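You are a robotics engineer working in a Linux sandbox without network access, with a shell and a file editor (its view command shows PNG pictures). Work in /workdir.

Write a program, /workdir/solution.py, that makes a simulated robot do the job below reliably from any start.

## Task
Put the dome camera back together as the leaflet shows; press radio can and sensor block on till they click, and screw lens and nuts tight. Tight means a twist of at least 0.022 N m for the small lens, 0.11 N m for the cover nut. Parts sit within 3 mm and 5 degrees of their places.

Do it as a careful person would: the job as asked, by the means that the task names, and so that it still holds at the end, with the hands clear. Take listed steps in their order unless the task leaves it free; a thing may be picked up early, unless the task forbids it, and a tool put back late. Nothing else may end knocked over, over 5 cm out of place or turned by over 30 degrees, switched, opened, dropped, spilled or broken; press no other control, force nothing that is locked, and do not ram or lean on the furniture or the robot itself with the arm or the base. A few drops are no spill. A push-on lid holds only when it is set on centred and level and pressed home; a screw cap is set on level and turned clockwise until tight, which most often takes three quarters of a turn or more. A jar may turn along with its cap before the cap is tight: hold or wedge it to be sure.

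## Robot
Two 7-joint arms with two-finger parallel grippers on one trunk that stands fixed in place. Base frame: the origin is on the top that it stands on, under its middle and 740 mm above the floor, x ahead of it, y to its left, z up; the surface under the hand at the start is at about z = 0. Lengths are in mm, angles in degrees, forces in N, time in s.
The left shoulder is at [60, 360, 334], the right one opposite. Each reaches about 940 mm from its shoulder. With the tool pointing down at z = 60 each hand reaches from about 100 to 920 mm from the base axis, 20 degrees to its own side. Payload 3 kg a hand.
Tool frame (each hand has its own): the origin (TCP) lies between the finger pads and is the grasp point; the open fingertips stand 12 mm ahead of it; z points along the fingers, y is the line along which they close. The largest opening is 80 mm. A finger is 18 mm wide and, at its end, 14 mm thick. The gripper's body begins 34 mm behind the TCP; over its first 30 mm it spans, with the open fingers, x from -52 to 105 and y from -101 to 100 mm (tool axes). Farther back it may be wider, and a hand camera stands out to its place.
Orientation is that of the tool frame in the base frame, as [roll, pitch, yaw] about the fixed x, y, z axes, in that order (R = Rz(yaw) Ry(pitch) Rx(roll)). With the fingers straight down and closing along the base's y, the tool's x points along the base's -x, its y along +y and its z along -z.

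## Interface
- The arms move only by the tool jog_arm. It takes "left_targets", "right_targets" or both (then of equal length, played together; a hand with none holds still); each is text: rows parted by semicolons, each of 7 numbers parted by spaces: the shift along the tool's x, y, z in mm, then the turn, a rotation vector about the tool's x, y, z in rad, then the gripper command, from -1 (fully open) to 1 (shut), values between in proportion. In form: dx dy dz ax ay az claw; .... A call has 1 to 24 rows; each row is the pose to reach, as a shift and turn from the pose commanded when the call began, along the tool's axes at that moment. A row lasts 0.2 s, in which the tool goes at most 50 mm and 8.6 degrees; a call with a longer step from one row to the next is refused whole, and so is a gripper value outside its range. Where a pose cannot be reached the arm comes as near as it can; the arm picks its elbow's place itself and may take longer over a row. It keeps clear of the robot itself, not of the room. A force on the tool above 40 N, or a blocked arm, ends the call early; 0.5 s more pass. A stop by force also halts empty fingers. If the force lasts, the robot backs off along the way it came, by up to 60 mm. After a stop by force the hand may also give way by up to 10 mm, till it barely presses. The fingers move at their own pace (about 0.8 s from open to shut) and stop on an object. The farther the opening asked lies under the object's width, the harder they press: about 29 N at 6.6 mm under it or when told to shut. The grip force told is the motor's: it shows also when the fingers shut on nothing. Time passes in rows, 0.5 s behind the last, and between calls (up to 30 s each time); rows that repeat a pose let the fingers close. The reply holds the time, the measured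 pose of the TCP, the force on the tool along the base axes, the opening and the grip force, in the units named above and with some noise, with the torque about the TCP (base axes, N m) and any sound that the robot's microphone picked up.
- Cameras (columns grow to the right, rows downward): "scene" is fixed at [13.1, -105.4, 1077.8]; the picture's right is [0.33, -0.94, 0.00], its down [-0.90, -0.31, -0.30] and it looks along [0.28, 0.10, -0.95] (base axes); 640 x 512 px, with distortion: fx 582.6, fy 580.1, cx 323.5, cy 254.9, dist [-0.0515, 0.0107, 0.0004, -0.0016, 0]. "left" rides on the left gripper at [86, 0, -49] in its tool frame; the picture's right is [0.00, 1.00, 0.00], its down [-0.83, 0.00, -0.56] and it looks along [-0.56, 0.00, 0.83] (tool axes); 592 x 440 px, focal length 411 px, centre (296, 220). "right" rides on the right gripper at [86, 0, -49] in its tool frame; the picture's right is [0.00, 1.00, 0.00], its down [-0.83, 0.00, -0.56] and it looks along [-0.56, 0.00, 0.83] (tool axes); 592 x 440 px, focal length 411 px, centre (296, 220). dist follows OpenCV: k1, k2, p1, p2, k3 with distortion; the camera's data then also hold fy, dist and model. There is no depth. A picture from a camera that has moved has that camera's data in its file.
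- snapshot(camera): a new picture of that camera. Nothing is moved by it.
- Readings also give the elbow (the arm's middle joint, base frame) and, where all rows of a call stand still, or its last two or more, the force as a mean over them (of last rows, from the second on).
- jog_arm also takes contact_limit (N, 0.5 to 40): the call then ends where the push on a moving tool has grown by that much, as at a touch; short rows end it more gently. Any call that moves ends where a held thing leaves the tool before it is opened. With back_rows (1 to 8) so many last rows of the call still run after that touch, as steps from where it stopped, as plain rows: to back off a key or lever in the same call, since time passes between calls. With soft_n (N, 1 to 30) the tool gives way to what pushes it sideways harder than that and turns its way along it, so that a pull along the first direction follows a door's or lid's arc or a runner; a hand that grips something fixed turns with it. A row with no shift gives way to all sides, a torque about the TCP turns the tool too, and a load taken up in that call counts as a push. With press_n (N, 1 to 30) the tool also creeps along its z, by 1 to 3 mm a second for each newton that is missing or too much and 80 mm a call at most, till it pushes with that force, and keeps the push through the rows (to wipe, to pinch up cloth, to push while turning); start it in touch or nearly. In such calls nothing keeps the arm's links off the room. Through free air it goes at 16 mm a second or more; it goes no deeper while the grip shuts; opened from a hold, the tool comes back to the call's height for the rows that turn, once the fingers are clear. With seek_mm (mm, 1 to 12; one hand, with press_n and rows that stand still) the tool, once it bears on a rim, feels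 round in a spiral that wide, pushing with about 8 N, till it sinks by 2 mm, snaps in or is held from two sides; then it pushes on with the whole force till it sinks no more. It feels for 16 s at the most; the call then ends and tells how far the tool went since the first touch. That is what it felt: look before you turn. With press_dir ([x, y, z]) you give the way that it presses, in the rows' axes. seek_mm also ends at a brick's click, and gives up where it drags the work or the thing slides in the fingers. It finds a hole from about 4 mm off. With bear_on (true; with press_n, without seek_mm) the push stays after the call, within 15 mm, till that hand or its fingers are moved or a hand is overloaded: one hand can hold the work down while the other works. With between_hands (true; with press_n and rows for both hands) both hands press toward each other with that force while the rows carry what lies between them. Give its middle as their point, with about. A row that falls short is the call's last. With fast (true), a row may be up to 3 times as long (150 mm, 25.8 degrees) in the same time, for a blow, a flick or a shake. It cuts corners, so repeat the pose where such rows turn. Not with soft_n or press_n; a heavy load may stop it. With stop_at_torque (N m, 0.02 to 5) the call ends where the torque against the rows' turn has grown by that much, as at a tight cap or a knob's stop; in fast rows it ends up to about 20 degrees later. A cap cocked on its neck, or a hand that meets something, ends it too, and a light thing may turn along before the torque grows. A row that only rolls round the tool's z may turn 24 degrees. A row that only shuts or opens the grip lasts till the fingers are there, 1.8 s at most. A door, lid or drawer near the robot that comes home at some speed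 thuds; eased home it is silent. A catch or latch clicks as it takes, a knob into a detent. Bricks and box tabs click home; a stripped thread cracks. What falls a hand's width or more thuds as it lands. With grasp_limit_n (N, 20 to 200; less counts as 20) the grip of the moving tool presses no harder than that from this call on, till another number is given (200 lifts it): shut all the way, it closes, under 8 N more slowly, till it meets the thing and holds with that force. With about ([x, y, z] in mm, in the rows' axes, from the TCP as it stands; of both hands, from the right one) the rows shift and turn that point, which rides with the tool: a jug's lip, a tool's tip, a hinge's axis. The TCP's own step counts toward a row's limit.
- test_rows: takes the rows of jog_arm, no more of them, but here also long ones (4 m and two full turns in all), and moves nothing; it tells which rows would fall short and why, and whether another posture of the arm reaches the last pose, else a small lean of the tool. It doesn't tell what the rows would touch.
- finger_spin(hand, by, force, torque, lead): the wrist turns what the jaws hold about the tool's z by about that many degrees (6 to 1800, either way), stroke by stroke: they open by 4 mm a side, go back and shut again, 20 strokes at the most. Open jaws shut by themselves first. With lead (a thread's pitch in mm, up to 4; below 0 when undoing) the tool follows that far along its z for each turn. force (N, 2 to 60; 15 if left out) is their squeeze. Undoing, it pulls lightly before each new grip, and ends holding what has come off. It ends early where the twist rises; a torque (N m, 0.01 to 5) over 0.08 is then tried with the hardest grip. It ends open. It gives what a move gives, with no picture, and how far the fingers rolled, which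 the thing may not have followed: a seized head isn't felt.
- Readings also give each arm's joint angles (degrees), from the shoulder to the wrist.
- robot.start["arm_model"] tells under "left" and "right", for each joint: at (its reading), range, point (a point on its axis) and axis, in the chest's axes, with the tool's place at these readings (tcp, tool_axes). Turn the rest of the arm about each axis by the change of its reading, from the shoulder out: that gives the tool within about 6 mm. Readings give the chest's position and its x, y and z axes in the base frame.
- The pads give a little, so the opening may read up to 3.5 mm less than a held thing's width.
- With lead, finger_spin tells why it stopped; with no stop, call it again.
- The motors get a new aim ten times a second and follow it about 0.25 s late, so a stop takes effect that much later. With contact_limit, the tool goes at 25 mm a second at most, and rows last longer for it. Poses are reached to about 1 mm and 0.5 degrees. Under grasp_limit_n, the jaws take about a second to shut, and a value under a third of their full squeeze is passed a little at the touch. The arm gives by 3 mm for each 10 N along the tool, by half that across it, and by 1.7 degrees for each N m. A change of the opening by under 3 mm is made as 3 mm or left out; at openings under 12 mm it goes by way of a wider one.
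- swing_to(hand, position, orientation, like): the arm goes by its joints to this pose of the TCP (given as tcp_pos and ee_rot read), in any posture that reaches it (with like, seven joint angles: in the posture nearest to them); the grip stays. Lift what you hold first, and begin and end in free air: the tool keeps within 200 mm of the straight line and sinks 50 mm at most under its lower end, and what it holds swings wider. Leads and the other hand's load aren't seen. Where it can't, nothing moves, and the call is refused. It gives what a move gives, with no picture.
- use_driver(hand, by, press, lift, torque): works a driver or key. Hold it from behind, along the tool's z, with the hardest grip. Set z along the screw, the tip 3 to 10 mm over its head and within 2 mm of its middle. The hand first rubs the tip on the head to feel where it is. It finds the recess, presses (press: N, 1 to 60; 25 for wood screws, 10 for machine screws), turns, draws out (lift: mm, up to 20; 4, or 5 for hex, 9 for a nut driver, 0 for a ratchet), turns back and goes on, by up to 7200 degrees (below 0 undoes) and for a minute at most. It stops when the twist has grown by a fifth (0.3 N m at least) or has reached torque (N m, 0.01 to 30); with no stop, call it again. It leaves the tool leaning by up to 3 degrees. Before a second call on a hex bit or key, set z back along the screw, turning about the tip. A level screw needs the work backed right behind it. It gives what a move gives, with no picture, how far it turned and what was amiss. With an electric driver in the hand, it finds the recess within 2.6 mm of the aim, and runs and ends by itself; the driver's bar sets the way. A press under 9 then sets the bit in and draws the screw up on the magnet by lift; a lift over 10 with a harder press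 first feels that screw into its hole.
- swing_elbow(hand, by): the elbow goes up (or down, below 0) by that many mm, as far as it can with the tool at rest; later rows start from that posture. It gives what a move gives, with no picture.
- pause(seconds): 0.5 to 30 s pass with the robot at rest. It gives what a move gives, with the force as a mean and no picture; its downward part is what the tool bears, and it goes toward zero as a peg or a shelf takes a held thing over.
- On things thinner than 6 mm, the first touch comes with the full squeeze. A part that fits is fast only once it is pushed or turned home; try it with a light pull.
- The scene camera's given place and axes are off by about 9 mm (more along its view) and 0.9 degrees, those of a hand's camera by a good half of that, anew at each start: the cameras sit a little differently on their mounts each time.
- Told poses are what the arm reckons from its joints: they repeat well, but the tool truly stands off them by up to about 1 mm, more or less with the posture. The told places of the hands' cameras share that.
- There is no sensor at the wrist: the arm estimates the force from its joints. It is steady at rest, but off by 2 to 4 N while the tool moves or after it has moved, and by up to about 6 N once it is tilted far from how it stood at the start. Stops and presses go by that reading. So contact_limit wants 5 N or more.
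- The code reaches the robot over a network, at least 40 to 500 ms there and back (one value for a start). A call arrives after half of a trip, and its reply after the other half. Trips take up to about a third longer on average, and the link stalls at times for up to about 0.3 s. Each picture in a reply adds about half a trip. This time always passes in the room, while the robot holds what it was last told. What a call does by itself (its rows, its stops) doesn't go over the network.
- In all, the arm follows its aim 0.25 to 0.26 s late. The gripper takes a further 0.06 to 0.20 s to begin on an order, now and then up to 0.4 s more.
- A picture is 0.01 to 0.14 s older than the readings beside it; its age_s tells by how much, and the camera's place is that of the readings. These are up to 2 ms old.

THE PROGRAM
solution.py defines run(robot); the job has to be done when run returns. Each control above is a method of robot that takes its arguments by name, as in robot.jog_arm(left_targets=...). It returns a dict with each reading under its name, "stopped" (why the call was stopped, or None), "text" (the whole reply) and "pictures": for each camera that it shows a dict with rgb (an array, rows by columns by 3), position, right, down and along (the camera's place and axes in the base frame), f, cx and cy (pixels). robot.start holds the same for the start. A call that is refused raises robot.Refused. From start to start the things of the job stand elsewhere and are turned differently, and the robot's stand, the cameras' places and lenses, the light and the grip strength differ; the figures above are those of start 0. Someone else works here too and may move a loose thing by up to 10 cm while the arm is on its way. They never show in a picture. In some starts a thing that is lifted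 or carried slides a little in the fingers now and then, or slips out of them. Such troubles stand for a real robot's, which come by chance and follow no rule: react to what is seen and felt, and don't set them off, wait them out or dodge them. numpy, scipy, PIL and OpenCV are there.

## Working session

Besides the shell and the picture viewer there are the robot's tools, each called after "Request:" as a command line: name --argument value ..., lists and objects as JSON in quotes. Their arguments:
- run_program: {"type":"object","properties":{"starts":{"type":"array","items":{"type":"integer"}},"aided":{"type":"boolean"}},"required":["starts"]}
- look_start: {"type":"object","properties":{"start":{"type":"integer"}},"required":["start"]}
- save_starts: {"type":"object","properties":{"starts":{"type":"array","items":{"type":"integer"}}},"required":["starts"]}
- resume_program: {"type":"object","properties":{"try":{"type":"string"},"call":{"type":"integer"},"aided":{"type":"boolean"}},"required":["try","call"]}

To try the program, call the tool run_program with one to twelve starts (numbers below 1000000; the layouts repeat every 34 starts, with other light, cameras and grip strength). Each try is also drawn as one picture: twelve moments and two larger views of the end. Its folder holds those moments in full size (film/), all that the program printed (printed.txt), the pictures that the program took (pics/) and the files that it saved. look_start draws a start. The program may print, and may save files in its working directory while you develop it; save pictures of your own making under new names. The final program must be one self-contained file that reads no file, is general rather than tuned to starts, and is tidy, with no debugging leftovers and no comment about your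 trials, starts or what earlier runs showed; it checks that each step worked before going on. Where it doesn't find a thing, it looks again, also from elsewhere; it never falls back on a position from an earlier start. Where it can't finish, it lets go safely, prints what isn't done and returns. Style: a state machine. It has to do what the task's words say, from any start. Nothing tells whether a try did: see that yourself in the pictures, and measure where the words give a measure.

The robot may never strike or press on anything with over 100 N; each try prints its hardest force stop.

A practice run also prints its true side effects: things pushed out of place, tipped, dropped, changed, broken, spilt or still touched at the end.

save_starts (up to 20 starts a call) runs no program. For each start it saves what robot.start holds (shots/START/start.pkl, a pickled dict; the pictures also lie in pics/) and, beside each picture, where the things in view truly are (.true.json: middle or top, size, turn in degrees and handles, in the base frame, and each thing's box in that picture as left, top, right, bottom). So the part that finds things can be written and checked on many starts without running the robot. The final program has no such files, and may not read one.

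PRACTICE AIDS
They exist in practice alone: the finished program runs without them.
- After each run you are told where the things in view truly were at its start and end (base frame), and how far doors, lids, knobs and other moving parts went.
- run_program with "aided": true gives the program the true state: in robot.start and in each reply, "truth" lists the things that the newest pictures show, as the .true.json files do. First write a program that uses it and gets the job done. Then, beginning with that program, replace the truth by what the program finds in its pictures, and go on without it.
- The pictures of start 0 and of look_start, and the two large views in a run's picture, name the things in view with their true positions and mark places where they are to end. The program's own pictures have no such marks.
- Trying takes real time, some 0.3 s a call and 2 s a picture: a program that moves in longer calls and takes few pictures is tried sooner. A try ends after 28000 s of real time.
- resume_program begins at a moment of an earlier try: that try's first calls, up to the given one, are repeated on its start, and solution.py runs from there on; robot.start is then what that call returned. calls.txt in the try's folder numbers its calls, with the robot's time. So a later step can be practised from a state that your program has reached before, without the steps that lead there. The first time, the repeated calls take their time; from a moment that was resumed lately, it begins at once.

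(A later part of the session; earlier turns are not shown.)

```bash
cd /workdir; wc -l src/*; cat src/a_geom.py src/b_arm.py src/c_shapes.py
```

```text
   91 src/a_geom.py
  115 src/b_arm.py
  165 src/c_shapes.py
  209 src/d_view.py
  160 src/e_parts.py
  238 src/f_room.py
  152 src/g_drive.py
  291 src/h_plan.py
  546 src/i_job.py
 1967 total
import math
from functools import cached_property
from itertools import product

import cv2
import numpy as np
from scipy.spatial.transform import Rotation

HANDS = ("left", "right")
X, Y, Z = np.eye(3)


# ---------------------------------------------------------------- geometry

def vec(*values):
    return np.array(values, float)


def norm(v):
    return np.linalg.norm(v, axis=-1)


def unit(v):
    return v / np.maximum(norm(v), 1e-9)[..., None]


def dot(a, b):
    return (a * b).sum(-1)


def wrap(angle, period=360.0):
    return (angle + period / 2) % period - period / 2


def turn(axis, degrees):
    return cv2.Rodrigues(np.asarray(axis, float) * math.radians(degrees))[0]


def rotvec(R):
    return Rotation.from_matrix(R).as_rotvec()


class Pose:
    """A rigid placement: position in mm and a rotation matrix."""

    def __init__(self, p=(0, 0, 0), R=None):
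        self.p = np.array(p, float)
        self.R = np.eye(3) if R is None else np.array(R, float)

    def __mul__(self, other):
        return Pose(self.p + self.R @ other.p, self.R @ other.R)

    def __call__(self, points):
        return np.asarray(points, float) @ self.R.T + self.p

    def inv(self):
        return Pose(-self.R.T @ self.p, self.R.T)

    def shifted(self, by):
        return Pose(self.p + by, self.R)

    def ahead(self, mm):
        return self.shifted(mm * self.R[:, 2])

    def nudged(self, step):
        """Shifted by step[:3] and turned about its own origin by step[3:] (rad), in the parent's axes."""
        return Pose(self.p + step[:3], cv2.Rodrigues(np.array(step[3:6], float))[0] @ self.R)

    def angle_to(self, other):
        return math.degrees(norm(rotvec(self.R.T @ other.R)))

    @property
    def yaw(self):
        return math.degrees(math.atan2(self.R[1, 0] - self.R[0, 1], self.R[0, 0] + self.R[1, 1]))

    @property
    def tilt(self):
        return math.degrees(math.acos(np.clip(self.R[2, 2], -1, 1)))


def flat(x, y, z, yaw=0.0):
    return Pose((x, y, z), turn(Z, yaw))


def pointing_down(yaw=0.0, pitch=0.0):
    """Tool axes with the fingers down; the hand's camera faces along yaw, and pitch lifts it."""
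    return turn(Z, yaw) @ turn(Y, pitch) @ np.diag([-1.0, 1.0, -1.0])


def grid(xs, ys, zs):
    return np.stack(np.meshgrid(xs, ys, zs, indexing="ij"), -1).reshape(-1, 3).astype(float)


# ---------------------------------------------------------------- arm model

UPPER_ARM, FOREARM, ELBOW_STEP, WRIST_STEP, HAND_LENGTH = 316.0, 384.0, 82.5, 88.0, 207.0
FINGERTIP = 12.0

# Balls (x, y, z, radius) that cover the gripper's body and the wrist, in tool axes.
HAND_BALLS = np.vstack([
    np.c_[grid([-9, 9], np.linspace(-89, 89, 12), [-47]), np.full(24, 13.5)],
    np.c_[grid([0], np.linspace(-78, 78, 7), [-76]), np.full(7, 26.0)],
    np.c_[grid([-42], [-10, 10], [-52, -72]), np.full(4, 13.0)],
    np.c_[grid([0], [-68, 68], [-130]), np.full(2, 30.0)],
    [[88, 0, -52, 20], [72, 0, -72, 14], [50, 0, -88, 14], [0, 0, -138, 47], [0, 0, -192, 48], [0, 0, -242, 48]]])


def finger_balls(gap):
    """Balls that cover both fingers at this opening, in tool axes."""
    rows = [(4, 8.5, 3.6), (10, 8.5, 3.6), (4, 2, 4), (11, 2, 4), (5, -6, 5), (13, -6, 5),
            (6, -16, 6), (16, -16, 6), (7, -27, 7), (19, -27, 7)]
    return np.array([(x * (9.5 - r), side * (gap / 2 + y), z, r)
                     for y, z, r in rows for x in (-1, 0, 1) for side in (-1, 1)])


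def signed_angle(axis, a, b):
    return np.degrees(np.arctan2(dot(np.cross(a, b), axis), dot(a, b)))


class Arm:
    """Forward and closed-form inverse kinematics of one arm, and the balls that cover it."""

    def __init__(self, model, chest):
        self.at = np.array(model["at"], float)
        self.range = np.array(model["range"], float)
        self.points = chest(model["point"])
        self.axes = unit(np.array(model["axis"]) @ chest.R.T)
        self.tool = chest * Pose(model["tcp"], Rotation.from_matrix(np.array(model["tool_axes"]).T).as_matrix())
        self.shoulder = self.points[0]
        self.side = float(np.sign(self.axes[0, 2]))
        self.zero = self.at - self._angles(list(self.axes), self.tool.R[:, 0])

    @staticmethod
    def _angles(axes, tool_x):
        chain = [X, *axes, tool_x]
        return np.stack([signed_angle(chain[i + 1], chain[i], chain[i + 2]) for i in range(7)], -1)

    def frames(self, q):
        """Joint points, joint axes, TCP and tool axes for each row of joint angles."""
        change = np.radians(np.atleast_2d(q) - self.at)
        R, t = np.tile(np.eye(3), (len(change), 1, 1)), np.zeros((len(change), 3))
        points, axes = [], []
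        for i in range(7):
            points.append(R @ self.points[i] + t)
            axes.append(R @ self.axes[i])
            R = R @ Rotation.from_rotvec(change[:, i, None] * self.axes[i]).as_matrix()
            t = points[-1] - R @ self.points[i]
        return np.stack(points, 1), np.stack(axes, 1), R @ self.tool.p + t, R @ self.tool.R

    def pose(self, q):
        _, _, p, R = self.frames(q)
        return Pose(p[0], R[0])

    def postures(self, pose, margin=4.0):
        """Joint angles that reach the pose, spread over the arm's redundancy."""
        along = pose.R[:, 2]
        hub = pose.p - HAND_LENGTH * along
        first = unit(np.cross(along, np.cross(hub - self.shoulder, along)))
        swivel = np.radians(np.r_[0.01, 3:360:6.0])[:, None]
        out = np.cos(swivel) * first + np.sin(swivel) * np.cross(along, first)
        out = np.vstack([out, out])
        branch = np.repeat([1.0, -1.0], len(swivel))
        reach = hub - WRIST_STEP * out - self.shoulder
        span, w, wrist_axis = norm(reach), unit(reach), np.cross(out, along)
        a, b = math.hypot(UPPER_ARM, ELBOW_STEP), math.hypot(FOREARM, ELBOW_STEP)
        with np.errstate(invalid="ignore", divide="ignore"):
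            alpha = np.arccos((a * a + span ** 2 - b * b) / (2 * a * span)) + math.atan(ELBOW_STEP / UPPER_ARM)
            beta = np.arccos((b * b + span ** 2 - a * a) / (2 * b * span)) + math.atan(ELBOW_STEP / FOREARM)
            lean = dot(w, wrist_axis)
            e1 = unit(wrist_axis - lean[:, None] * w)
            c = -lean / np.tan(beta) / np.sqrt(1 - lean ** 2)
            m = c[:, None] * e1 + (branch * np.sqrt(1 - c * c))[:, None] * np.cross(w, e1)
        upper = np.cos(alpha)[:, None] * w - np.sin(alpha)[:, None] * m
        fore = np.cos(beta)[:, None] * w + np.sin(beta)[:, None] * m
        found = []
        for flip in (1, -1):
            axes = [self.side * Z, flip * unit(np.cross(Z, upper)), self.side * upper, np.cross(w, m),
                    self.side * fore, wrist_axis, self.side * along]
            middle = self.range.mean(1)
            found.append(middle + wrap(self._angles(axes, pose.R[:, 0]) + self.zero - middle))
        q = np.vstack(found)
        q = q[np.isfinite(q).all(1)]
        return q[self.slack(q) >= margin]

    def slack(self, q):
        """Degrees left to the nearest joint stop."""
        return np.minimum(q - self.range[:, 0], self.range[:, 1] - q).min(-1)

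    def balls(self, q, carried=HAND_BALLS):
        """Centres and radii of balls over the trunk end, the forearm and what rides on the tool."""
        P, W, tcp, R = self.frames(q)
        shoulder, elbow, wrist = P[:, 0], P[:, 3], P[:, 4]
        upper, fore, aside = self.side * W[:, 2], self.side * W[:, 4], self.side * W[:, 5]
        bar = unit(np.cross(fore, np.cross(aside, fore)))
        links = [(shoulder - drop * Z, r) for drop, r in ((320, 80), (280, 72), (240, 66), (200, 62), (160, 60), (120, 60), (70, 60))]
        links += [(shoulder + s * W[:, 1], 58) for s in (-62, 0, 62)]
        links += [(shoulder + s * upper, 58) for s in (70, 130, 190, 250)]
        links += [(elbow + s * W[:, 3], 55) for s in (-56, 0, 56)]
        links += [(wrist - s * fore + t * bar, r) for s, t, r in
                  ((300, 0, 57), (235, 0, 56), (180, 45, 44), (130, 75, 36), (75, 85, 34), (0, 75, 50), (0, 0, 52))]
        centres = np.concatenate([np.stack([c for c, _ in links], 1),
                                  tcp[:, None] + carried[:, :3] @ R.transpose(0, 2, 1)], 1)
        return centres, np.r_[[r for _, r in links], carried[:, 3]]


TRUNK_END, FOREARM_END = slice(0, 12), slice(19, None)


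# ---------------------------------------------------------------- shapes

# An edge point is a row: position, direction, tone (1 if brighter on its left seen from above, -1 if darker, else 0).

def circle(x, y, z, r, step, tone=0):
    angles = np.linspace(0, 2 * np.pi, max(12, 4 * round(1.5 * r / step)), endpoint=False)
    c, s, zero = np.cos(angles), np.sin(angles), np.zeros_like(angles)
    return np.stack([x + r * c, y + r * s, zero + z, -s, c, zero, zero + tone], 1)


def line(a, b, step, tone=0):
    a, b = np.array(a, float), np.array(b, float)
    count = max(1, round(norm(b - a) / step) - 1)
    rows = np.tile([*a, *unit(b - a), tone], (count, 1))
    rows[:, :3] += np.arange(1, count + 1)[:, None] * (b - a) / (count + 1)
    return rows


def slab_span(start, rate, low, high):
    """The stretch of each ray start + t * rate that lies between low and high."""
    rate = np.where(np.abs(rate) < 1e-9, 1e-9, rate)
    a, b = (low - start) / rate, (high - start) / rate
    return np.minimum(a, b), np.maximum(a, b)


class Piece:
    """An upright extrusion. rims names the edges that show; top and wall name the colours of its faces.

    A shape is a list of pieces. A piece of no height is a mark on a face, and a clear one hides nothing.
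    """

    def __init__(self, z0, z1, rims="top foot side", tone=0, top=None, wall=None, clear=False):
        self.z0, self.z1, self.rims, self.tone = z0, z1, rims.split(), tone
        self.top, self.wall, self.solid = top, wall, z1 > z0
        self.opaque = self.solid and not clear

    def levels(self):
        return [(z, up) for z, up, name in ((self.z1, 1, "top"), (self.z0, -1, "foot")) if name in self.rims]

    def distance(self, points):
        across = self.distance_across(points[..., :2])
        along = np.maximum(self.z0 - points[..., 2], points[..., 2] - self.z1)
        return np.hypot(np.maximum(across, 0), np.maximum(along, 0)) + np.minimum(np.maximum(across, along), 0)

    def skin(self, step):
        """Points over the piece's outer wall."""
        heights = np.linspace(self.z0, self.z1, 2 + int((self.z1 - self.z0) / step))
        return np.vstack([self.loop(1.0, z, step) for z in heights])

    def patches(self, step):
        """(colour, points) pairs on the faces."""
        top = [self.loop(share, self.z1 + 0.1, step) for share in (0.35, 0.65)]
        wall = [self.loop(1.02, self.z0 + share * (self.z1 - self.z0), step) for share in (0.35, 0.65)]
        return [(colour, np.vstack(points)) for colour, points in ((self.top, top), (self.wall, wall)) if colour]


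class Round(Piece):
    """A cylinder, hollow if it has a bore."""

    def __init__(self, r, z0, z1, bore=0.0, at=(0, 0), **options):
        super().__init__(z0, z1, **options)
        self.r, self.bore, self.at = r, bore, np.array(at, float)

    def loop(self, share, z, step):
        return circle(*self.at, z, self.bore + share * (self.r - self.bore), step)[:, :3]

    def distance_across(self, points):
        radius = norm(points - self.at)
        return np.maximum(radius - self.r, self.bore - radius) if self.bore else radius - self.r

    def edges(self, eye, step):
        rows = [circle(*self.at, z, r, step, self.tone * up * out)
                for z, up in self.levels() for r, out in ((self.r, 1), (self.bore, -1)) if r]
        away = eye[:2] - self.at
        if "side" in self.rims and norm(away) > 1.02 * self.r:
            for sign in (-1, 1):
                angle = math.atan2(away[1], away[0]) + sign * math.acos(self.r / norm(away))
                x, y = self.at + self.r * vec(math.cos(angle), math.sin(angle))
                rows.append(line((x, y, self.z0), (x, y, self.z1), step))
        return rows

    def _span(self, start, ray, r):
        p, d = start[:, :2] - self.at, ray[:, :2]
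        a, b = dot(d, d) + 1e-12, dot(p, d)
        root = np.sqrt(np.maximum(b * b - a * (dot(p, p) - r * r), 0))
        return (-b - root) / a, (-b + root) / a

    def hides(self, start, ray):
        near, far = slab_span(start[:, 2], ray[:, 2], self.z0 + 0.05, self.z1 - 0.05)
        enter, leave = self._span(start, ray, self.r - 0.05)
        near, far = np.maximum(np.maximum(near, enter), 0), np.minimum(far, leave)
        inside = np.maximum(far - near, 0)
        if self.bore:
            enter, leave = self._span(start, ray, self.bore + 0.05)
            inside -= np.maximum(np.minimum(far, leave) - np.maximum(near, enter), 0)
        return inside > 0.01


class Prism(Piece):
    """A prism over a convex outline (counter-clockwise)."""

    def __init__(self, outline, z0, z1, **options):
        super().__init__(z0, z1, **options)
        self.outline = np.array(outline, float)
        self.sides = list(zip(self.outline, np.roll(self.outline, -1, 0)))
        self.normals = unit(np.array([(b[1] - a[1], a[0] - b[0]) for a, b in self.sides]))
        self.offsets = dot(self.outline, self.normals)

    def loop(self, share, z, step):
        middle = self.outline.mean(0)
        rim = np.vstack([np.linspace(a, b, 1 + int(share * norm(b - a) / step), endpoint=False) for a, b in self.sides])
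        return np.c_[middle + share * (rim - middle), np.full(len(rim), z)]

    def distance_across(self, points):
        beyond = points @ self.normals.T - self.offsets
        farthest = beyond.max(-1)
        return np.where(farthest > 0, norm(np.maximum(beyond, 0)), farthest) if len(self.sides) == 4 else farthest

    def edges(self, eye, step):
        rows = [line((*a, z), (*b, z), step, self.tone * up) for z, up in self.levels() for a, b in self.sides]
        if "side" in self.rims:
            rows += [line((*a, self.z0), (*a, self.z1), step) for a in self.outline]
        return rows

    def hides(self, start, ray):
        near, far = slab_span(start[:, 2], ray[:, 2], self.z0 + 0.05, self.z1 - 0.05)
        enter, leave = slab_span(start[:, :2] @ self.normals.T, ray[:, :2] @ self.normals.T, -1e4, self.offsets - 0.05)
        return np.minimum(far, leave.min(1)) - np.maximum(np.maximum(near, enter.max(1)), 0) > 0.01


def box(length, width, z0, z1, at=(0, 0), **options):
    corners = [(at[0] + i * length / 2, at[1] + j * width / 2) for i, j in ((1, 1), (-1, 1), (-1, -1), (1, -1))]
    return Prism(corners, z0, z1, **options)


def ring_mark(r, z, **options):
    return Round(r, z, z, rims="top", **options)


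def box_mark(length, width, z, **options):
    return box(length, width, z, z, rims="top", **options)


def hidden_by(shape, points, eye):
    rays = unit(eye - points)
    hidden = np.zeros(len(points), bool)
    for piece in shape:
        if piece.opaque:
            hidden |= piece.hides(points, rays)
    return hidden


def distance_to(shape, points):
    return np.min([piece.distance(points) for piece in shape if piece.solid], 0)


def skin_of(shape, step):
    return np.vstack([piece.skin(step) for piece in shape if piece.solid])


def finger_shape(gap):
    return [box(19, depth, z0, z1, at=(0, side * (gap / 2 + inner + depth / 2)))
            for side in (-1, 1) for inner, depth, z0, z1 in ((0, 15, -8, 12.5), (6, 22, -34, -8))]
```

```bash
cd /workdir; cat src/d_view.py src/e_parts.py
```

```text
# ---------------------------------------------------------------- pictures and edge fitting

# Hues as (log red/green, log blue/green) under white light.
HUES = {"mat": [(-0.31, -0.19), (-0.2, -0.26), (-0.45, -0.24)], "table": [(0.23, -0.32), (0.33, -0.5)],
        "grey": [(0, 0), (0.05, -0.06), (0, 0.12)], "blue": [(-0.45, 0.75), (-0.25, 0.45)],
        "orange": [(0.68, -1.1), (0.55, -0.8), (0.8, -1.6)], "brass": [(0.25, -1.1), (0.15, -0.8), (0.3, -1.6)],
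        "red": [(0.9, 0.0), (0.5, -0.03)], "teal": [(-0.9, 0.0), (-0.6, -0.03)], "green": [(-0.75, -0.55), (-0.5, -0.5)],
        "violet": [(0.18, 0.56)]}
EDGE_BINS = 16


class View:
    """One picture of a hand's camera with the poses that belong to it."""

    def __init__(self, picture, tool, mount, gap, cast=(0, 0)):
        self.image = picture["rgb"].astype(np.float32)
        self.soft = cv2.GaussianBlur(self.image, (0, 0), 0.7)
        self.f, self.centre = float(picture["f"]), vec(picture["cx"], picture["cy"])
        self.tool, self.camera, self.fingers, self.cast = tool, tool * mount, finger_shape(gap), cast

    @cached_property
    def chroma(self):
        level = np.log(cv2.GaussianBlur(self.image, (0, 0), 1.1) + 4)
        return level[..., ::2] - level[..., 1:2]

    @cached_property
    def colours(self):
        """For each colour's name, how far each pixel is of that colour."""
        u, v = (self.chroma[..., i] - np.float32(self.cast[i]) for i in range(2))
        far = {name: np.min([np.hypot(u - a, v - b) for a, b in hues], 0) for name, hues in HUES.items()}
        nearest = np.min(list(far.values()), 0)
        maps = {name: np.clip(1 - (value - nearest) / 0.08, 0, 1) for name, value in far.items()}
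        ground = np.float32(np.maximum(maps["mat"], maps["table"]) == 1) + 1e-3
        level = np.log(self.soft.mean(2) + 4)
        level -= cv2.blur(level * ground, (141, 141)) / cv2.blur(ground, (141, 141))
        maps["dark"] = np.maximum(maps["grey"] * np.clip(1 - 4 * level, 0, 1), np.clip(-2.0 - 4 * level, 0, 1))
        maps["light"] = maps["grey"] * np.clip(1 + 4 * level, 0, 1)
        maps["hole"] = np.maximum(np.maximum(maps["mat"], maps["table"]), maps["dark"])
        return maps

    @cached_property
    def edge_maps(self):
        """For each direction, how clear an edge near each pixel is that runs across it: unsigned, rising, falling."""
        scale = 1 / (8 * (cv2.blur(self.soft.mean(2), (7, 7)) + 25))[..., None]
        gx, gy = cv2.Sobel(self.soft, -1, 1, 0) * scale, cv2.Sobel(self.soft, -1, 0, 1) * scale
        xx, xy, yy, bright_x, bright_y = dot(gx, gx), dot(gx, gy), dot(gy, gy), gx.sum(2), gy.sum(2)
        maps = []
        for angle in np.arange(EDGE_BINS // 2) * 2 * math.pi / EDGE_BINS:
            c, s = math.cos(angle), math.sin(angle)
            across = np.abs(c * c * xx + 2 * c * s * xy + s * s * yy)
            clear = edge_weight(np.sqrt(across) - 1.2 * np.sqrt(np.abs(xx + yy - across)))
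            rising = c * bright_x + s * bright_y > 0
            maps.append([cv2.GaussianBlur(m, (0, 0), 0.7) for m in (clear, clear * rising, clear * ~rising)])
        return maps

    def pixels(self, in_camera):
        return in_camera[..., :2] / np.maximum(in_camera[..., 2:], 1.0) * self.f + self.centre

    def project(self, points):
        return self.pixels(self.camera.inv()(points))

    def on_level(self, pixels, z):
        """Where the rays through these pixels meet the level z."""
        pixels = np.asarray(pixels, float)
        rays = np.concatenate([(pixels - self.centre) / self.f, np.ones((*pixels.shape[:-1], 1))], -1) @ self.camera.R.T
        return self.camera.p + rays * ((z - self.camera.p[2]) / np.minimum(rays[..., 2:], -1e-3))

    def sample(self, pixels, image=None):
        spots = pixels.reshape(-1, 2).astype(np.float32)
        padded = np.zeros((-(-max(len(spots), 1) // 1024) * 1024, 2), np.float32)
        padded[:len(spots)] = spots
        values = cv2.remap(self.soft if image is None else image, padded.reshape(-1, 1024, 2), None,
                           cv2.INTER_LINEAR, borderMode=cv2.BORDER_REPLICATE)
        return values.reshape(len(padded), -1)[:len(spots)].reshape(*pixels.shape[:-1], -1)

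    def shows(self, points, others=(), border=4):
        """Which points lie in the picture and are not behind the fingers or the other (shape, pose) pairs."""
        local = self.camera.inv()(points)
        pixels, size = self.pixels(local), self.image.shape[1::-1]
        seen = (local[:, 2] > 20) & (pixels > border).all(1) & (pixels < vec(*size) - 1 - border).all(1)
        for shape, pose in ((self.fingers, self.tool), *others):
            back = pose.inv()
            seen &= ~hidden_by(shape, back(points), back(self.camera.p))
        return seen

    def outline(self, shape, pose, others=(), spacing=4.0):
        """Visible edge points of a shape with their directions, in the shape's own axes."""
        eye = pose.inv()(self.camera.p)
        step = spacing * norm(eye) / self.f
        rows = np.vstack([row for piece in shape for row in piece.edges(eye, step)])
        return rows[self.shows(pose(rows[:, :3]), others) & ~hidden_by(shape, rows[:, :3], eye)]

    def patches(self, shape, pose, others=()):
        """(colour, pixel) for visible points on the shape's coloured faces."""
        eye = pose.inv()(self.camera.p)
        found = []
        for colour, points in [pair for piece in shape for pair in piece.patches(7 * norm(eye) / self.f)]:
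            seen = self.shows(pose(points), others) & ~hidden_by(shape, points, eye)
            found += [(colour, pixel) for pixel in self.project(pose(points[seen]))]
        return found

    def sweep(self, samples, reach):
        """Mean of (map, pixel) samples for each shift of the pixels by up to reach."""
        total, (height, width) = np.zeros((2 * reach + 1,) * 2, np.float32), self.image.shape[:2]
        for image, (u, v) in samples:
            u, v = round(u) - reach, round(v) - reach
            patch = image[max(v, 0):min(v + len(total), height), max(u, 0):min(u + len(total), width)]
            total[max(-v, 0):max(-v, 0) + patch.shape[0], max(-u, 0):max(-u, 0) + patch.shape[1]] += patch
        return total / max(len(samples), 1)

    def likeness(self, shape, pose, reach, others=()):
        """How well edges and colours agree with the shape, for each shift of it in the picture by up to reach."""
        rows = self.outline(shape, pose, others, spacing=5.0)
        spots, _, across = self.edge_frames(rows, self.camera.inv() * pose)
        bins = np.round(np.arctan2(across[:, 1], across[:, 0]) * EDGE_BINS / (2 * np.pi)).astype(int) % EDGE_BINS
        tones = (rows[:, 6] * np.where(bins < EDGE_BINS // 2, 1, -1)).astype(int)
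        edges = [(self.edge_maps[b % (EDGE_BINS // 2)][t], spot) for b, t, spot in zip(bins, tones, spots.tolist())]
        colours = [(self.colours[colour], pixel.tolist()) for colour, pixel in self.patches(shape, pose, others)]
        return self.sweep(edges, reach) * (0.15 + 0.85 * self.sweep(colours, reach)) * min(1.0, len(rows) / 12)

    def search(self, shape, pose, reach, others=()):
        """The best likeness within reach pixels, and the pose slid level to there."""
        likeness = self.likeness(shape, pose, reach, others)
        row, column = np.unravel_index(likeness.argmax(), likeness.shape)
        spot = self.on_level(self.project(pose.p) + (column - reach, row - reach), pose.p[2])
        return float(likeness.max()), Pose(spot, pose.R)

    def edge_frames(self, rows, in_camera):
        """Pixels of edge points, and unit vectors along and across the edges."""
        spots = self.pixels(in_camera(rows[:, :3]))
        along = unit(self.pixels(in_camera(rows[:, :3] + 0.05 * rows[:, 3:6])) - spots)
        return spots, along, along[:, ::-1] * (1, -1)

    def match(self, spots, along, across, tone, reach):
        """Offset across each edge to the best step in colour, and that step's contrast."""
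        offsets = np.arange(-reach - 1, reach + 1.01, 0.5)
        strip = (spots[:, None, None] + offsets[:, None, None] * across[:, None, None]
                 + vec(-1.3, 0, 1.3)[:, None] * along[:, None, None])
        profile = self.sample(strip).mean(2)
        change = profile[:, 2:] - profile[:, :-2]
        slope = norm(change) * (change.sum(-1) * tone[:, None] >= 0) / (profile.mean((1, 2))[:, None] + 25)
        before, middle, after = slope[:, :-2], slope[:, 1:-1], slope[:, 2:]
        offsets = offsets[2:-2]
        merit = np.sqrt(middle) * ((middle >= before) & (middle >= after)) * np.exp(-(offsets / reach) ** 2)
        rows, best = np.arange(len(spots)), merit.argmax(1)
        a, b, c = before[rows, best], middle[rows, best], after[rows, best]
        shift = np.clip(0.5 * (a - c) / np.minimum(a - 2 * b + c, -1e-9), -0.5, 0.5)
        return offsets[best] + 0.5 * shift, b * (merit[rows, best] > 0)


def edge_weight(contrast):
    return np.clip((contrast - 0.02) / 0.08, 0, 1)


def fit_edges(shape, views, placed, spread, reaches, others=()):
    """Parameters x that lay the shape's edges on the pictures; placed(x, view) gives (shape pose, camera pose).

    Also returns the share of the edge points that found a clear edge close by, and their number.
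    """
    x, support, count = np.zeros(len(spread)), 0.0, 0
    prior = np.diag(1 / np.asarray(spread, float) ** 2)

    def in_camera(values, view):
        pose, camera = placed(values, view)
        return camera.inv() * pose

    for reach in reaches:
        slopes, offsets, weights = [], [], []
        for view in views:
            pose, view.camera = placed(x, view)
            rows = view.outline(shape, pose, others)
            if len(rows) < 6:
                continue
            spots, along, across = view.edge_frames(rows, in_camera(x, view))
            offset, contrast = view.match(spots, along, across, rows[:, 6], reach)
            moved = [view.pixels(in_camera(x + step, view)(rows[:, :3])) for step in 1e-4 * np.eye(len(x))]
            slopes.append(dot(np.array(moved) - spots, across).T / 1e-4)
            offsets.append(offset)
            weights.append(edge_weight(contrast))
        if not slopes:
            return x, 0.0, 0
        J, offset, weight = np.vstack(slopes), np.concatenate(offsets), np.concatenate(weights)
        step = np.zeros_like(x)
        for scale in (reach, reach / 2, reach / 3, reach / 4):
            trust = weight / (1 + ((offset - J @ step) / scale) ** 2) ** 2
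            step = np.linalg.solve((J.T * trust) @ J + prior, (J.T * trust) @ offset - prior @ x)
        x = x + step
        support, count = float(np.mean(weight * (np.abs(offset - J @ step) < 1.0))), len(offset)
    return x, support, count


class Fit:
    """A shape's pose as fitted to pictures, moving only within spread (3 shifts in mm, 3 turns in degrees)."""

    def __init__(self, shape, views, guess, spread, reaches=(5, 3, 2), others=(), axes=None):
        axes = np.eye(3) if axes is None else axes
        spread = np.array(spread, float) * np.repeat([1, math.pi / 180], 3)
        free = spread > 0

        def pose_at(x):
            step = np.zeros(6)
            step[free] = x
            return guess.nudged(np.r_[axes @ step[:3], axes @ step[3:]])

        x, self.support, self.count = fit_edges(shape, views, lambda x, view: (pose_at(x), view.camera),
                                                spread[free], reaches, others)
        self.pose = pose_at(x)


# ---------------------------------------------------------------- the kit

MAT_TOP = 8.0
STUDS = ((61, 0), (-35, 50), (-35, -50))


class Kind:
    """A kind of part, standing on z = 0.

    symmetry is the turn after which it looks the same (0 if round). It is gripped by the section of its shape
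    given as (length, width, z0, z1), with the fingertips at the height tips; jaws lists the closing directions
    that suit its place. perch is the height of the kit's holder for it. keys counts the last pieces of the shape,
    if they alone tell the turn of a round body. typical is the likeness that a true match reaches.
    """

    def __init__(self, name, hue, symmetry, shape, section=None, tips=0.0, jaws=(0, 90), perch=0.0, tumbles=True,
                 keys=0, typical=0.7, soft=False):
        self.name, self.hue, self.symmetry, self.shape = name, hue, symmetry, shape
        self.section, self.tips, self.jaws, self.perch, self.tumbles = section, tips, jaws, perch, tumbles
        self.keys, self.typical, self.soft = shape[len(shape) - keys:], typical, soft
        self.skin = skin_of(shape, 5.0)
        self.height, self.radius = self.skin[:, 2].max(), norm(self.skin[:, :2]).max()
        self.middle = vec(0, 0, self.height / 2)
        foot = self.skin[self.skin[:, 2] < 0.5, :2]
        self.tipping = math.degrees(math.atan2(np.abs(foot).max(0).min(), self.height / 2))
        self.stepped = bool(section) and np.abs(foot[:, 0]).max() > section[0] / 2 + 1

    def closings(self, jaws):
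        """(direction, width) for closing on the section along these directions, or any if it is round."""
        directions = sorted({(jaw + back) % 360 for jaw in jaws for back in (0, 180)}) if self.symmetry else range(0, 360, 15)
        return [(jaw, self.section[jaw % 180 == 90]) for jaw in directions]

    def resting(self, R, xy, level):
        """The pose with these axes that has its middle over xy and its lowest point at level."""
        return Pose(np.r_[(xy[:2] - (R @ self.middle)[:2]), level - (self.skin @ R[2]).min()], R)

    def attitudes(self, way):
        """Axes for all turns of a part that is "upright", "lying" or "inverted"."""
        period = 0 if self.keys else self.symmetry
        poised = {"upright": [np.eye(3)], "inverted": [turn(X, 180)],
                  "lying": [turn(X, 90) @ turn(Z, roll) for roll in range(0, period or 1, 90) if self.tumbles]}[way]
        yaws = np.arange(0, 360 if way == "lying" else period or 1, min(15, 300 / self.radius))
        return [turn(Z, yaw) @ R for R in poised for yaw in yaws]


BASE = Kind("dome base", "grey", 360, [
    Round(78, 0, 13.6, bore=70, rims=""), Round(72.7, 13.6, 16, bore=70, rims=""),
    Round(70, 0, 6, rims="", top="grey"),
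    ring_mark(78, 13.6, tone=1), ring_mark(72.7, 13.6, tone=-1), ring_mark(70, 16, tone=1), ring_mark(70, 6, tone=1),
    *[Round(2.5, 6, 59, at=at, rims="foot side") for at in STUDS], *[ring_mark(1.5, 60, at=at) for at in STUDS],
    Round(16.6, 6, 10.5, bore=14.5, at=(-38, 0), rims="top foot", tone=1),
    box_mark(34.8, 22.9, 9.5, at=(14, -36), tone=1), box_mark(31.5, 19.5, 9.5, at=(14, -36), tone=-1),
    *[box(1.65, 22.9, 6, 9.5, at=(14 + side * 16.6, -36), rims="") for side in (-1, 1)],
    *[box(34.8, 1.7, 6, 9.5, at=(14, -36 + side * 10.6), rims="") for side in (-1, 1)],
    Round(4.7, 6, 8.5, at=(14, 2), tone=1), Round(2.5, 8.5, 14, at=(14, 2), tone=1),
    Round(3.4, 6, 8.5, at=(14, 38), tone=1), Round(1.25, 8.5, 14, at=(14, 38), tone=1),
    box(21.3, 7.4, 6, 8.5, at=(14, 20), rims="top foot", tone=1)], keys=19)
BASE_RIM = BASE.shape[:7]

SPEAKER = Kind("loudspeaker", "grey", 0, [
    Round(14, 0, 11.2, rims="side"), ring_mark(14, 11.2, tone=1), Round(12.3, 11.2, 12.1, rims="top", tone=-1, top="dark")],
    (27.5, 27.5, 0, 11), tips=5.7)
DESICCANT = Kind("desiccant block", "orange", 180, [box(29.8, 17.8, 0, 11.8, top="orange", wall="orange")],
                 (30, 18, 0, 12), tips=5)
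POWER = Kind("power board", "blue", 360, [
    box(48, 30, 0, 1.6, rims="top", top="blue"), box(15.8, 17.8, 1.6, 12.7),
    box(19, 6.8, 1.6, 12.9, rims="top", tone=-1, top="dark"),
    *[Round(4, 12.7, 12.7, at=(0, side * 6.2), rims="", top="brass") for side in (-1, 1)],
    ring_mark(2.9, 1.6, at=(-18, 0), top="hole"), ring_mark(1.6, 1.6, at=(18, 0))],
    (19, 18, 2, 13), tips=4, jaws=(90,), tumbles=False)
SPACER = Kind("brass spacer", "brass", 0, [
    Round(6.3, 0, 20, bore=3, rims="", top="brass", wall="brass"), Round(6.3, 0, 20, clear=True),
    ring_mark(3.5, 20, tone=-1), ring_mark(3.2, 0, tone=1)], (12.7, 12.7, 4, 20), tips=12.5)
MAINBOARD = Kind("mainboard", "green", 360, [
    Prism([(68, 3), (39.5, 31.5), (25.2, 43.5), (8.7, 49.6), (-36.9, 58), (-42.1, 53.2), (-50.3, 0),
           (-42.1, -53.2), (-36.9, -58), (8.7, -49.6), (25.2, -43.5), (39.5, -31.5), (68, -3)],
          0, 1.6, rims="top", top="green"),
    box(19.6, 19.6, 1.6, 10.8, tone=-1, wall="dark"), box_mark(12.5, 12.5, 10.8, tone=1),
    box(6, 12, 1.6, 6.6, at=(-39, 0), tone=1), *[ring_mark(2.9, 1.6, at=at, tone=-1) for at in STUDS]],
    (19.8, 19.8, 2, 11), tips=3.2, perch=6.4, tumbles=False, typical=0.45)
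BLOCK = Kind("sensor block", "teal", 90, [box(27.9, 27.9, 0, 13.8, top="teal", wall="teal"), Round(6, 13.8, 20, top="dark")],
             (28, 28, 0, 14), tips=3.5)
CAN = Kind("radio can", "grey", 180, [box(17.8, 11.8, 0, 12.8, rims="foot side"), box_mark(17.8, 11.8, 12.8, tone=1, top="light")],
           (18, 12, 0, 13), tips=3.5)
LENS = Kind("small lens", "grey", 0, [
    Round(8.9, 0, 17.5, wall="dark"), ring_mark(7.6, 18, tone=1), ring_mark(6.4, 18, tone=-1, top="violet")],
    (18, 18, 0, 18), tips=5)
RING = Kind("infrared ring", "red", 30, [
    Round(20.8, 0, 6.2, bore=10, top="red", wall="red"),
    *[ring_mark(1.6, 7.5, at=(turn(Z, angle) @ X)[:2] * 17.5, tone=1) for angle in range(0, 360, 30)]],
    (42, 42, 0, 6), tips=-1, jaws=range(0, 180, 15), perch=6.6, tumbles=False, keys=12)
HOOD = Kind("lens hood", "grey", 0, [
    Round(13.9, 0, 8.7, clear=True), Round(13.9, 0, 8.7, bore=9.6, rims="", top="grey", wall="dark"),
    ring_mark(10.1, 8.7, tone=-1)], (28, 28, 0, 9), tips=2.8, soft=True)
LINER = Kind("black liner", "grey", 0, [
    Round(29.2, 0, 14.1, clear=True), Round(29.2, 0, 14.1, bore=21.9, rims="", wall="dark"),
    Round(24.6, 14.1, 22.2, bore=21.9, rims="top side", top="dark")], (58.4, 58.4, 0, 14), tips=4, typical=0.45)
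BUBBLE = Kind("clear bubble", "grey", 0, [
    Round(29.8, 0, 2, bore=25.7, rims="foot", top="grey"), ring_mark(25.7, 2, tone=-1),
    *[Round(r, z0, z1, rims="", clear=True) for r, z0, z1 in ((27, 2, 22), (25, 22, 30), (19, 30, 36), (12, 36, 39))]],
    (54, 54, 2, 16), tips=4, tumbles=False)
COVER = Kind("dome cover", "grey", 360, [
    Round(77.9, 0, 34.2, rims="foot side", clear=True), Round(77.9, 0, 34.2, bore=27.5, rims="", top="grey"),
    ring_mark(77.9, 34.2, tone=1), Round(29.8, 34.2, 43.9, bore=27.5),
    *[ring_mark(3, 34.2, at=at, tone=-1) for at in STUDS]],
    (59.6, 59.6, 34, 44), tips=35.7, jaws=range(0, 180, 15), tumbles=False, keys=3)
NUT = Kind("cover nut", "grey", 0, [
    Round(7, 0, 3.2, rims="foot side"), Round(9.8, 3.2, 14.1, top="grey", wall="grey"),
    ring_mark(2.7, 14.1, tone=-1, top="hole"), ring_mark(2.7, 0, tone=1)], (19.8, 19.8, 3, 14), tips=4.5)
PEG = Kind("holder peg", "grey", 0, [Round(8, 0, 4, rims="top", tone=1, top="light")], tumbles=False)
KINDS = (SPEAKER, DESICCANT, POWER, SPACER, MAINBOARD, BLOCK, CAN, LENS, RING, HOOD, LINER, BUBBLE, COVER, NUT)


class Thing:
    """A part in the room; score tells how surely it was recognised."""

    def __init__(self, kind, pose, score=1.0):
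        self.kind, self.pose, self.score = kind, pose, score

    @property
    def middle(self):
        return self.pose(self.kind.middle)

    @property
    def body(self):
        return self.kind.shape, self.pose


class Thread:
    """A screw thread: its pitch, the turns till it is home, the twist to tighten it with and the squeeze for that."""

    def __init__(self, pitch, turns, twist, squeeze):
        self.pitch, self.turns, self.twist, self.squeeze = pitch, turns, twist, squeeze


class Step:
    """One part's place on its host. It begins to engage entry mm above that place, and sinks freely to landing."""

    def __init__(self, kind, host, place, entry, clicks=False, thread=None):
        self.kind, self.host, self.place, self.entry, self.clicks, self.thread = kind, host, place, entry, clicks, thread
        self.landing = thread.pitch * thread.turns if thread else 1.5 if clicks else 0.0


STEPS = [
    Step(SPEAKER, BASE, flat(-38, 0, 6), 4.5),
    Step(DESICCANT, BASE, flat(14, -36, 6), 3.5),
    Step(POWER, BASE, flat(14, 20, 8.5, 90), 6.5),
    *[Step(SPACER, BASE, flat(*at, 6), 54) for at in STUDS],
    Step(MAINBOARD, BASE, flat(0, 0, 26), 34),
    Step(BLOCK, MAINBOARD, flat(0, 0, 4.9), 6, clicks=True),
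    Step(CAN, MAINBOARD, flat(-39, 0, 1.9, 90), 5, clicks=True),
    Step(LENS, MAINBOARD, flat(0, 0, 18.9), 7, thread=Thread(0.5, 3, 0.065, 20)),
    Step(RING, MAINBOARD, flat(0, 0, 18.9), 18),
    Step(HOOD, MAINBOARD, flat(0, 0, 25.1), 12),
    Step(LINER, MAINBOARD, flat(0, 0, 1.6), 32),
    Step(BUBBLE, LINER, flat(0, 0, 15.5), 10),
    Step(COVER, BASE, flat(0, 0, 13.8), 68),
    *[Step(NUT, COVER, flat(*at, 34.2), 12.2, thread=Thread(0.8, 6, 0.16, 60)) for at in STUDS]]
```

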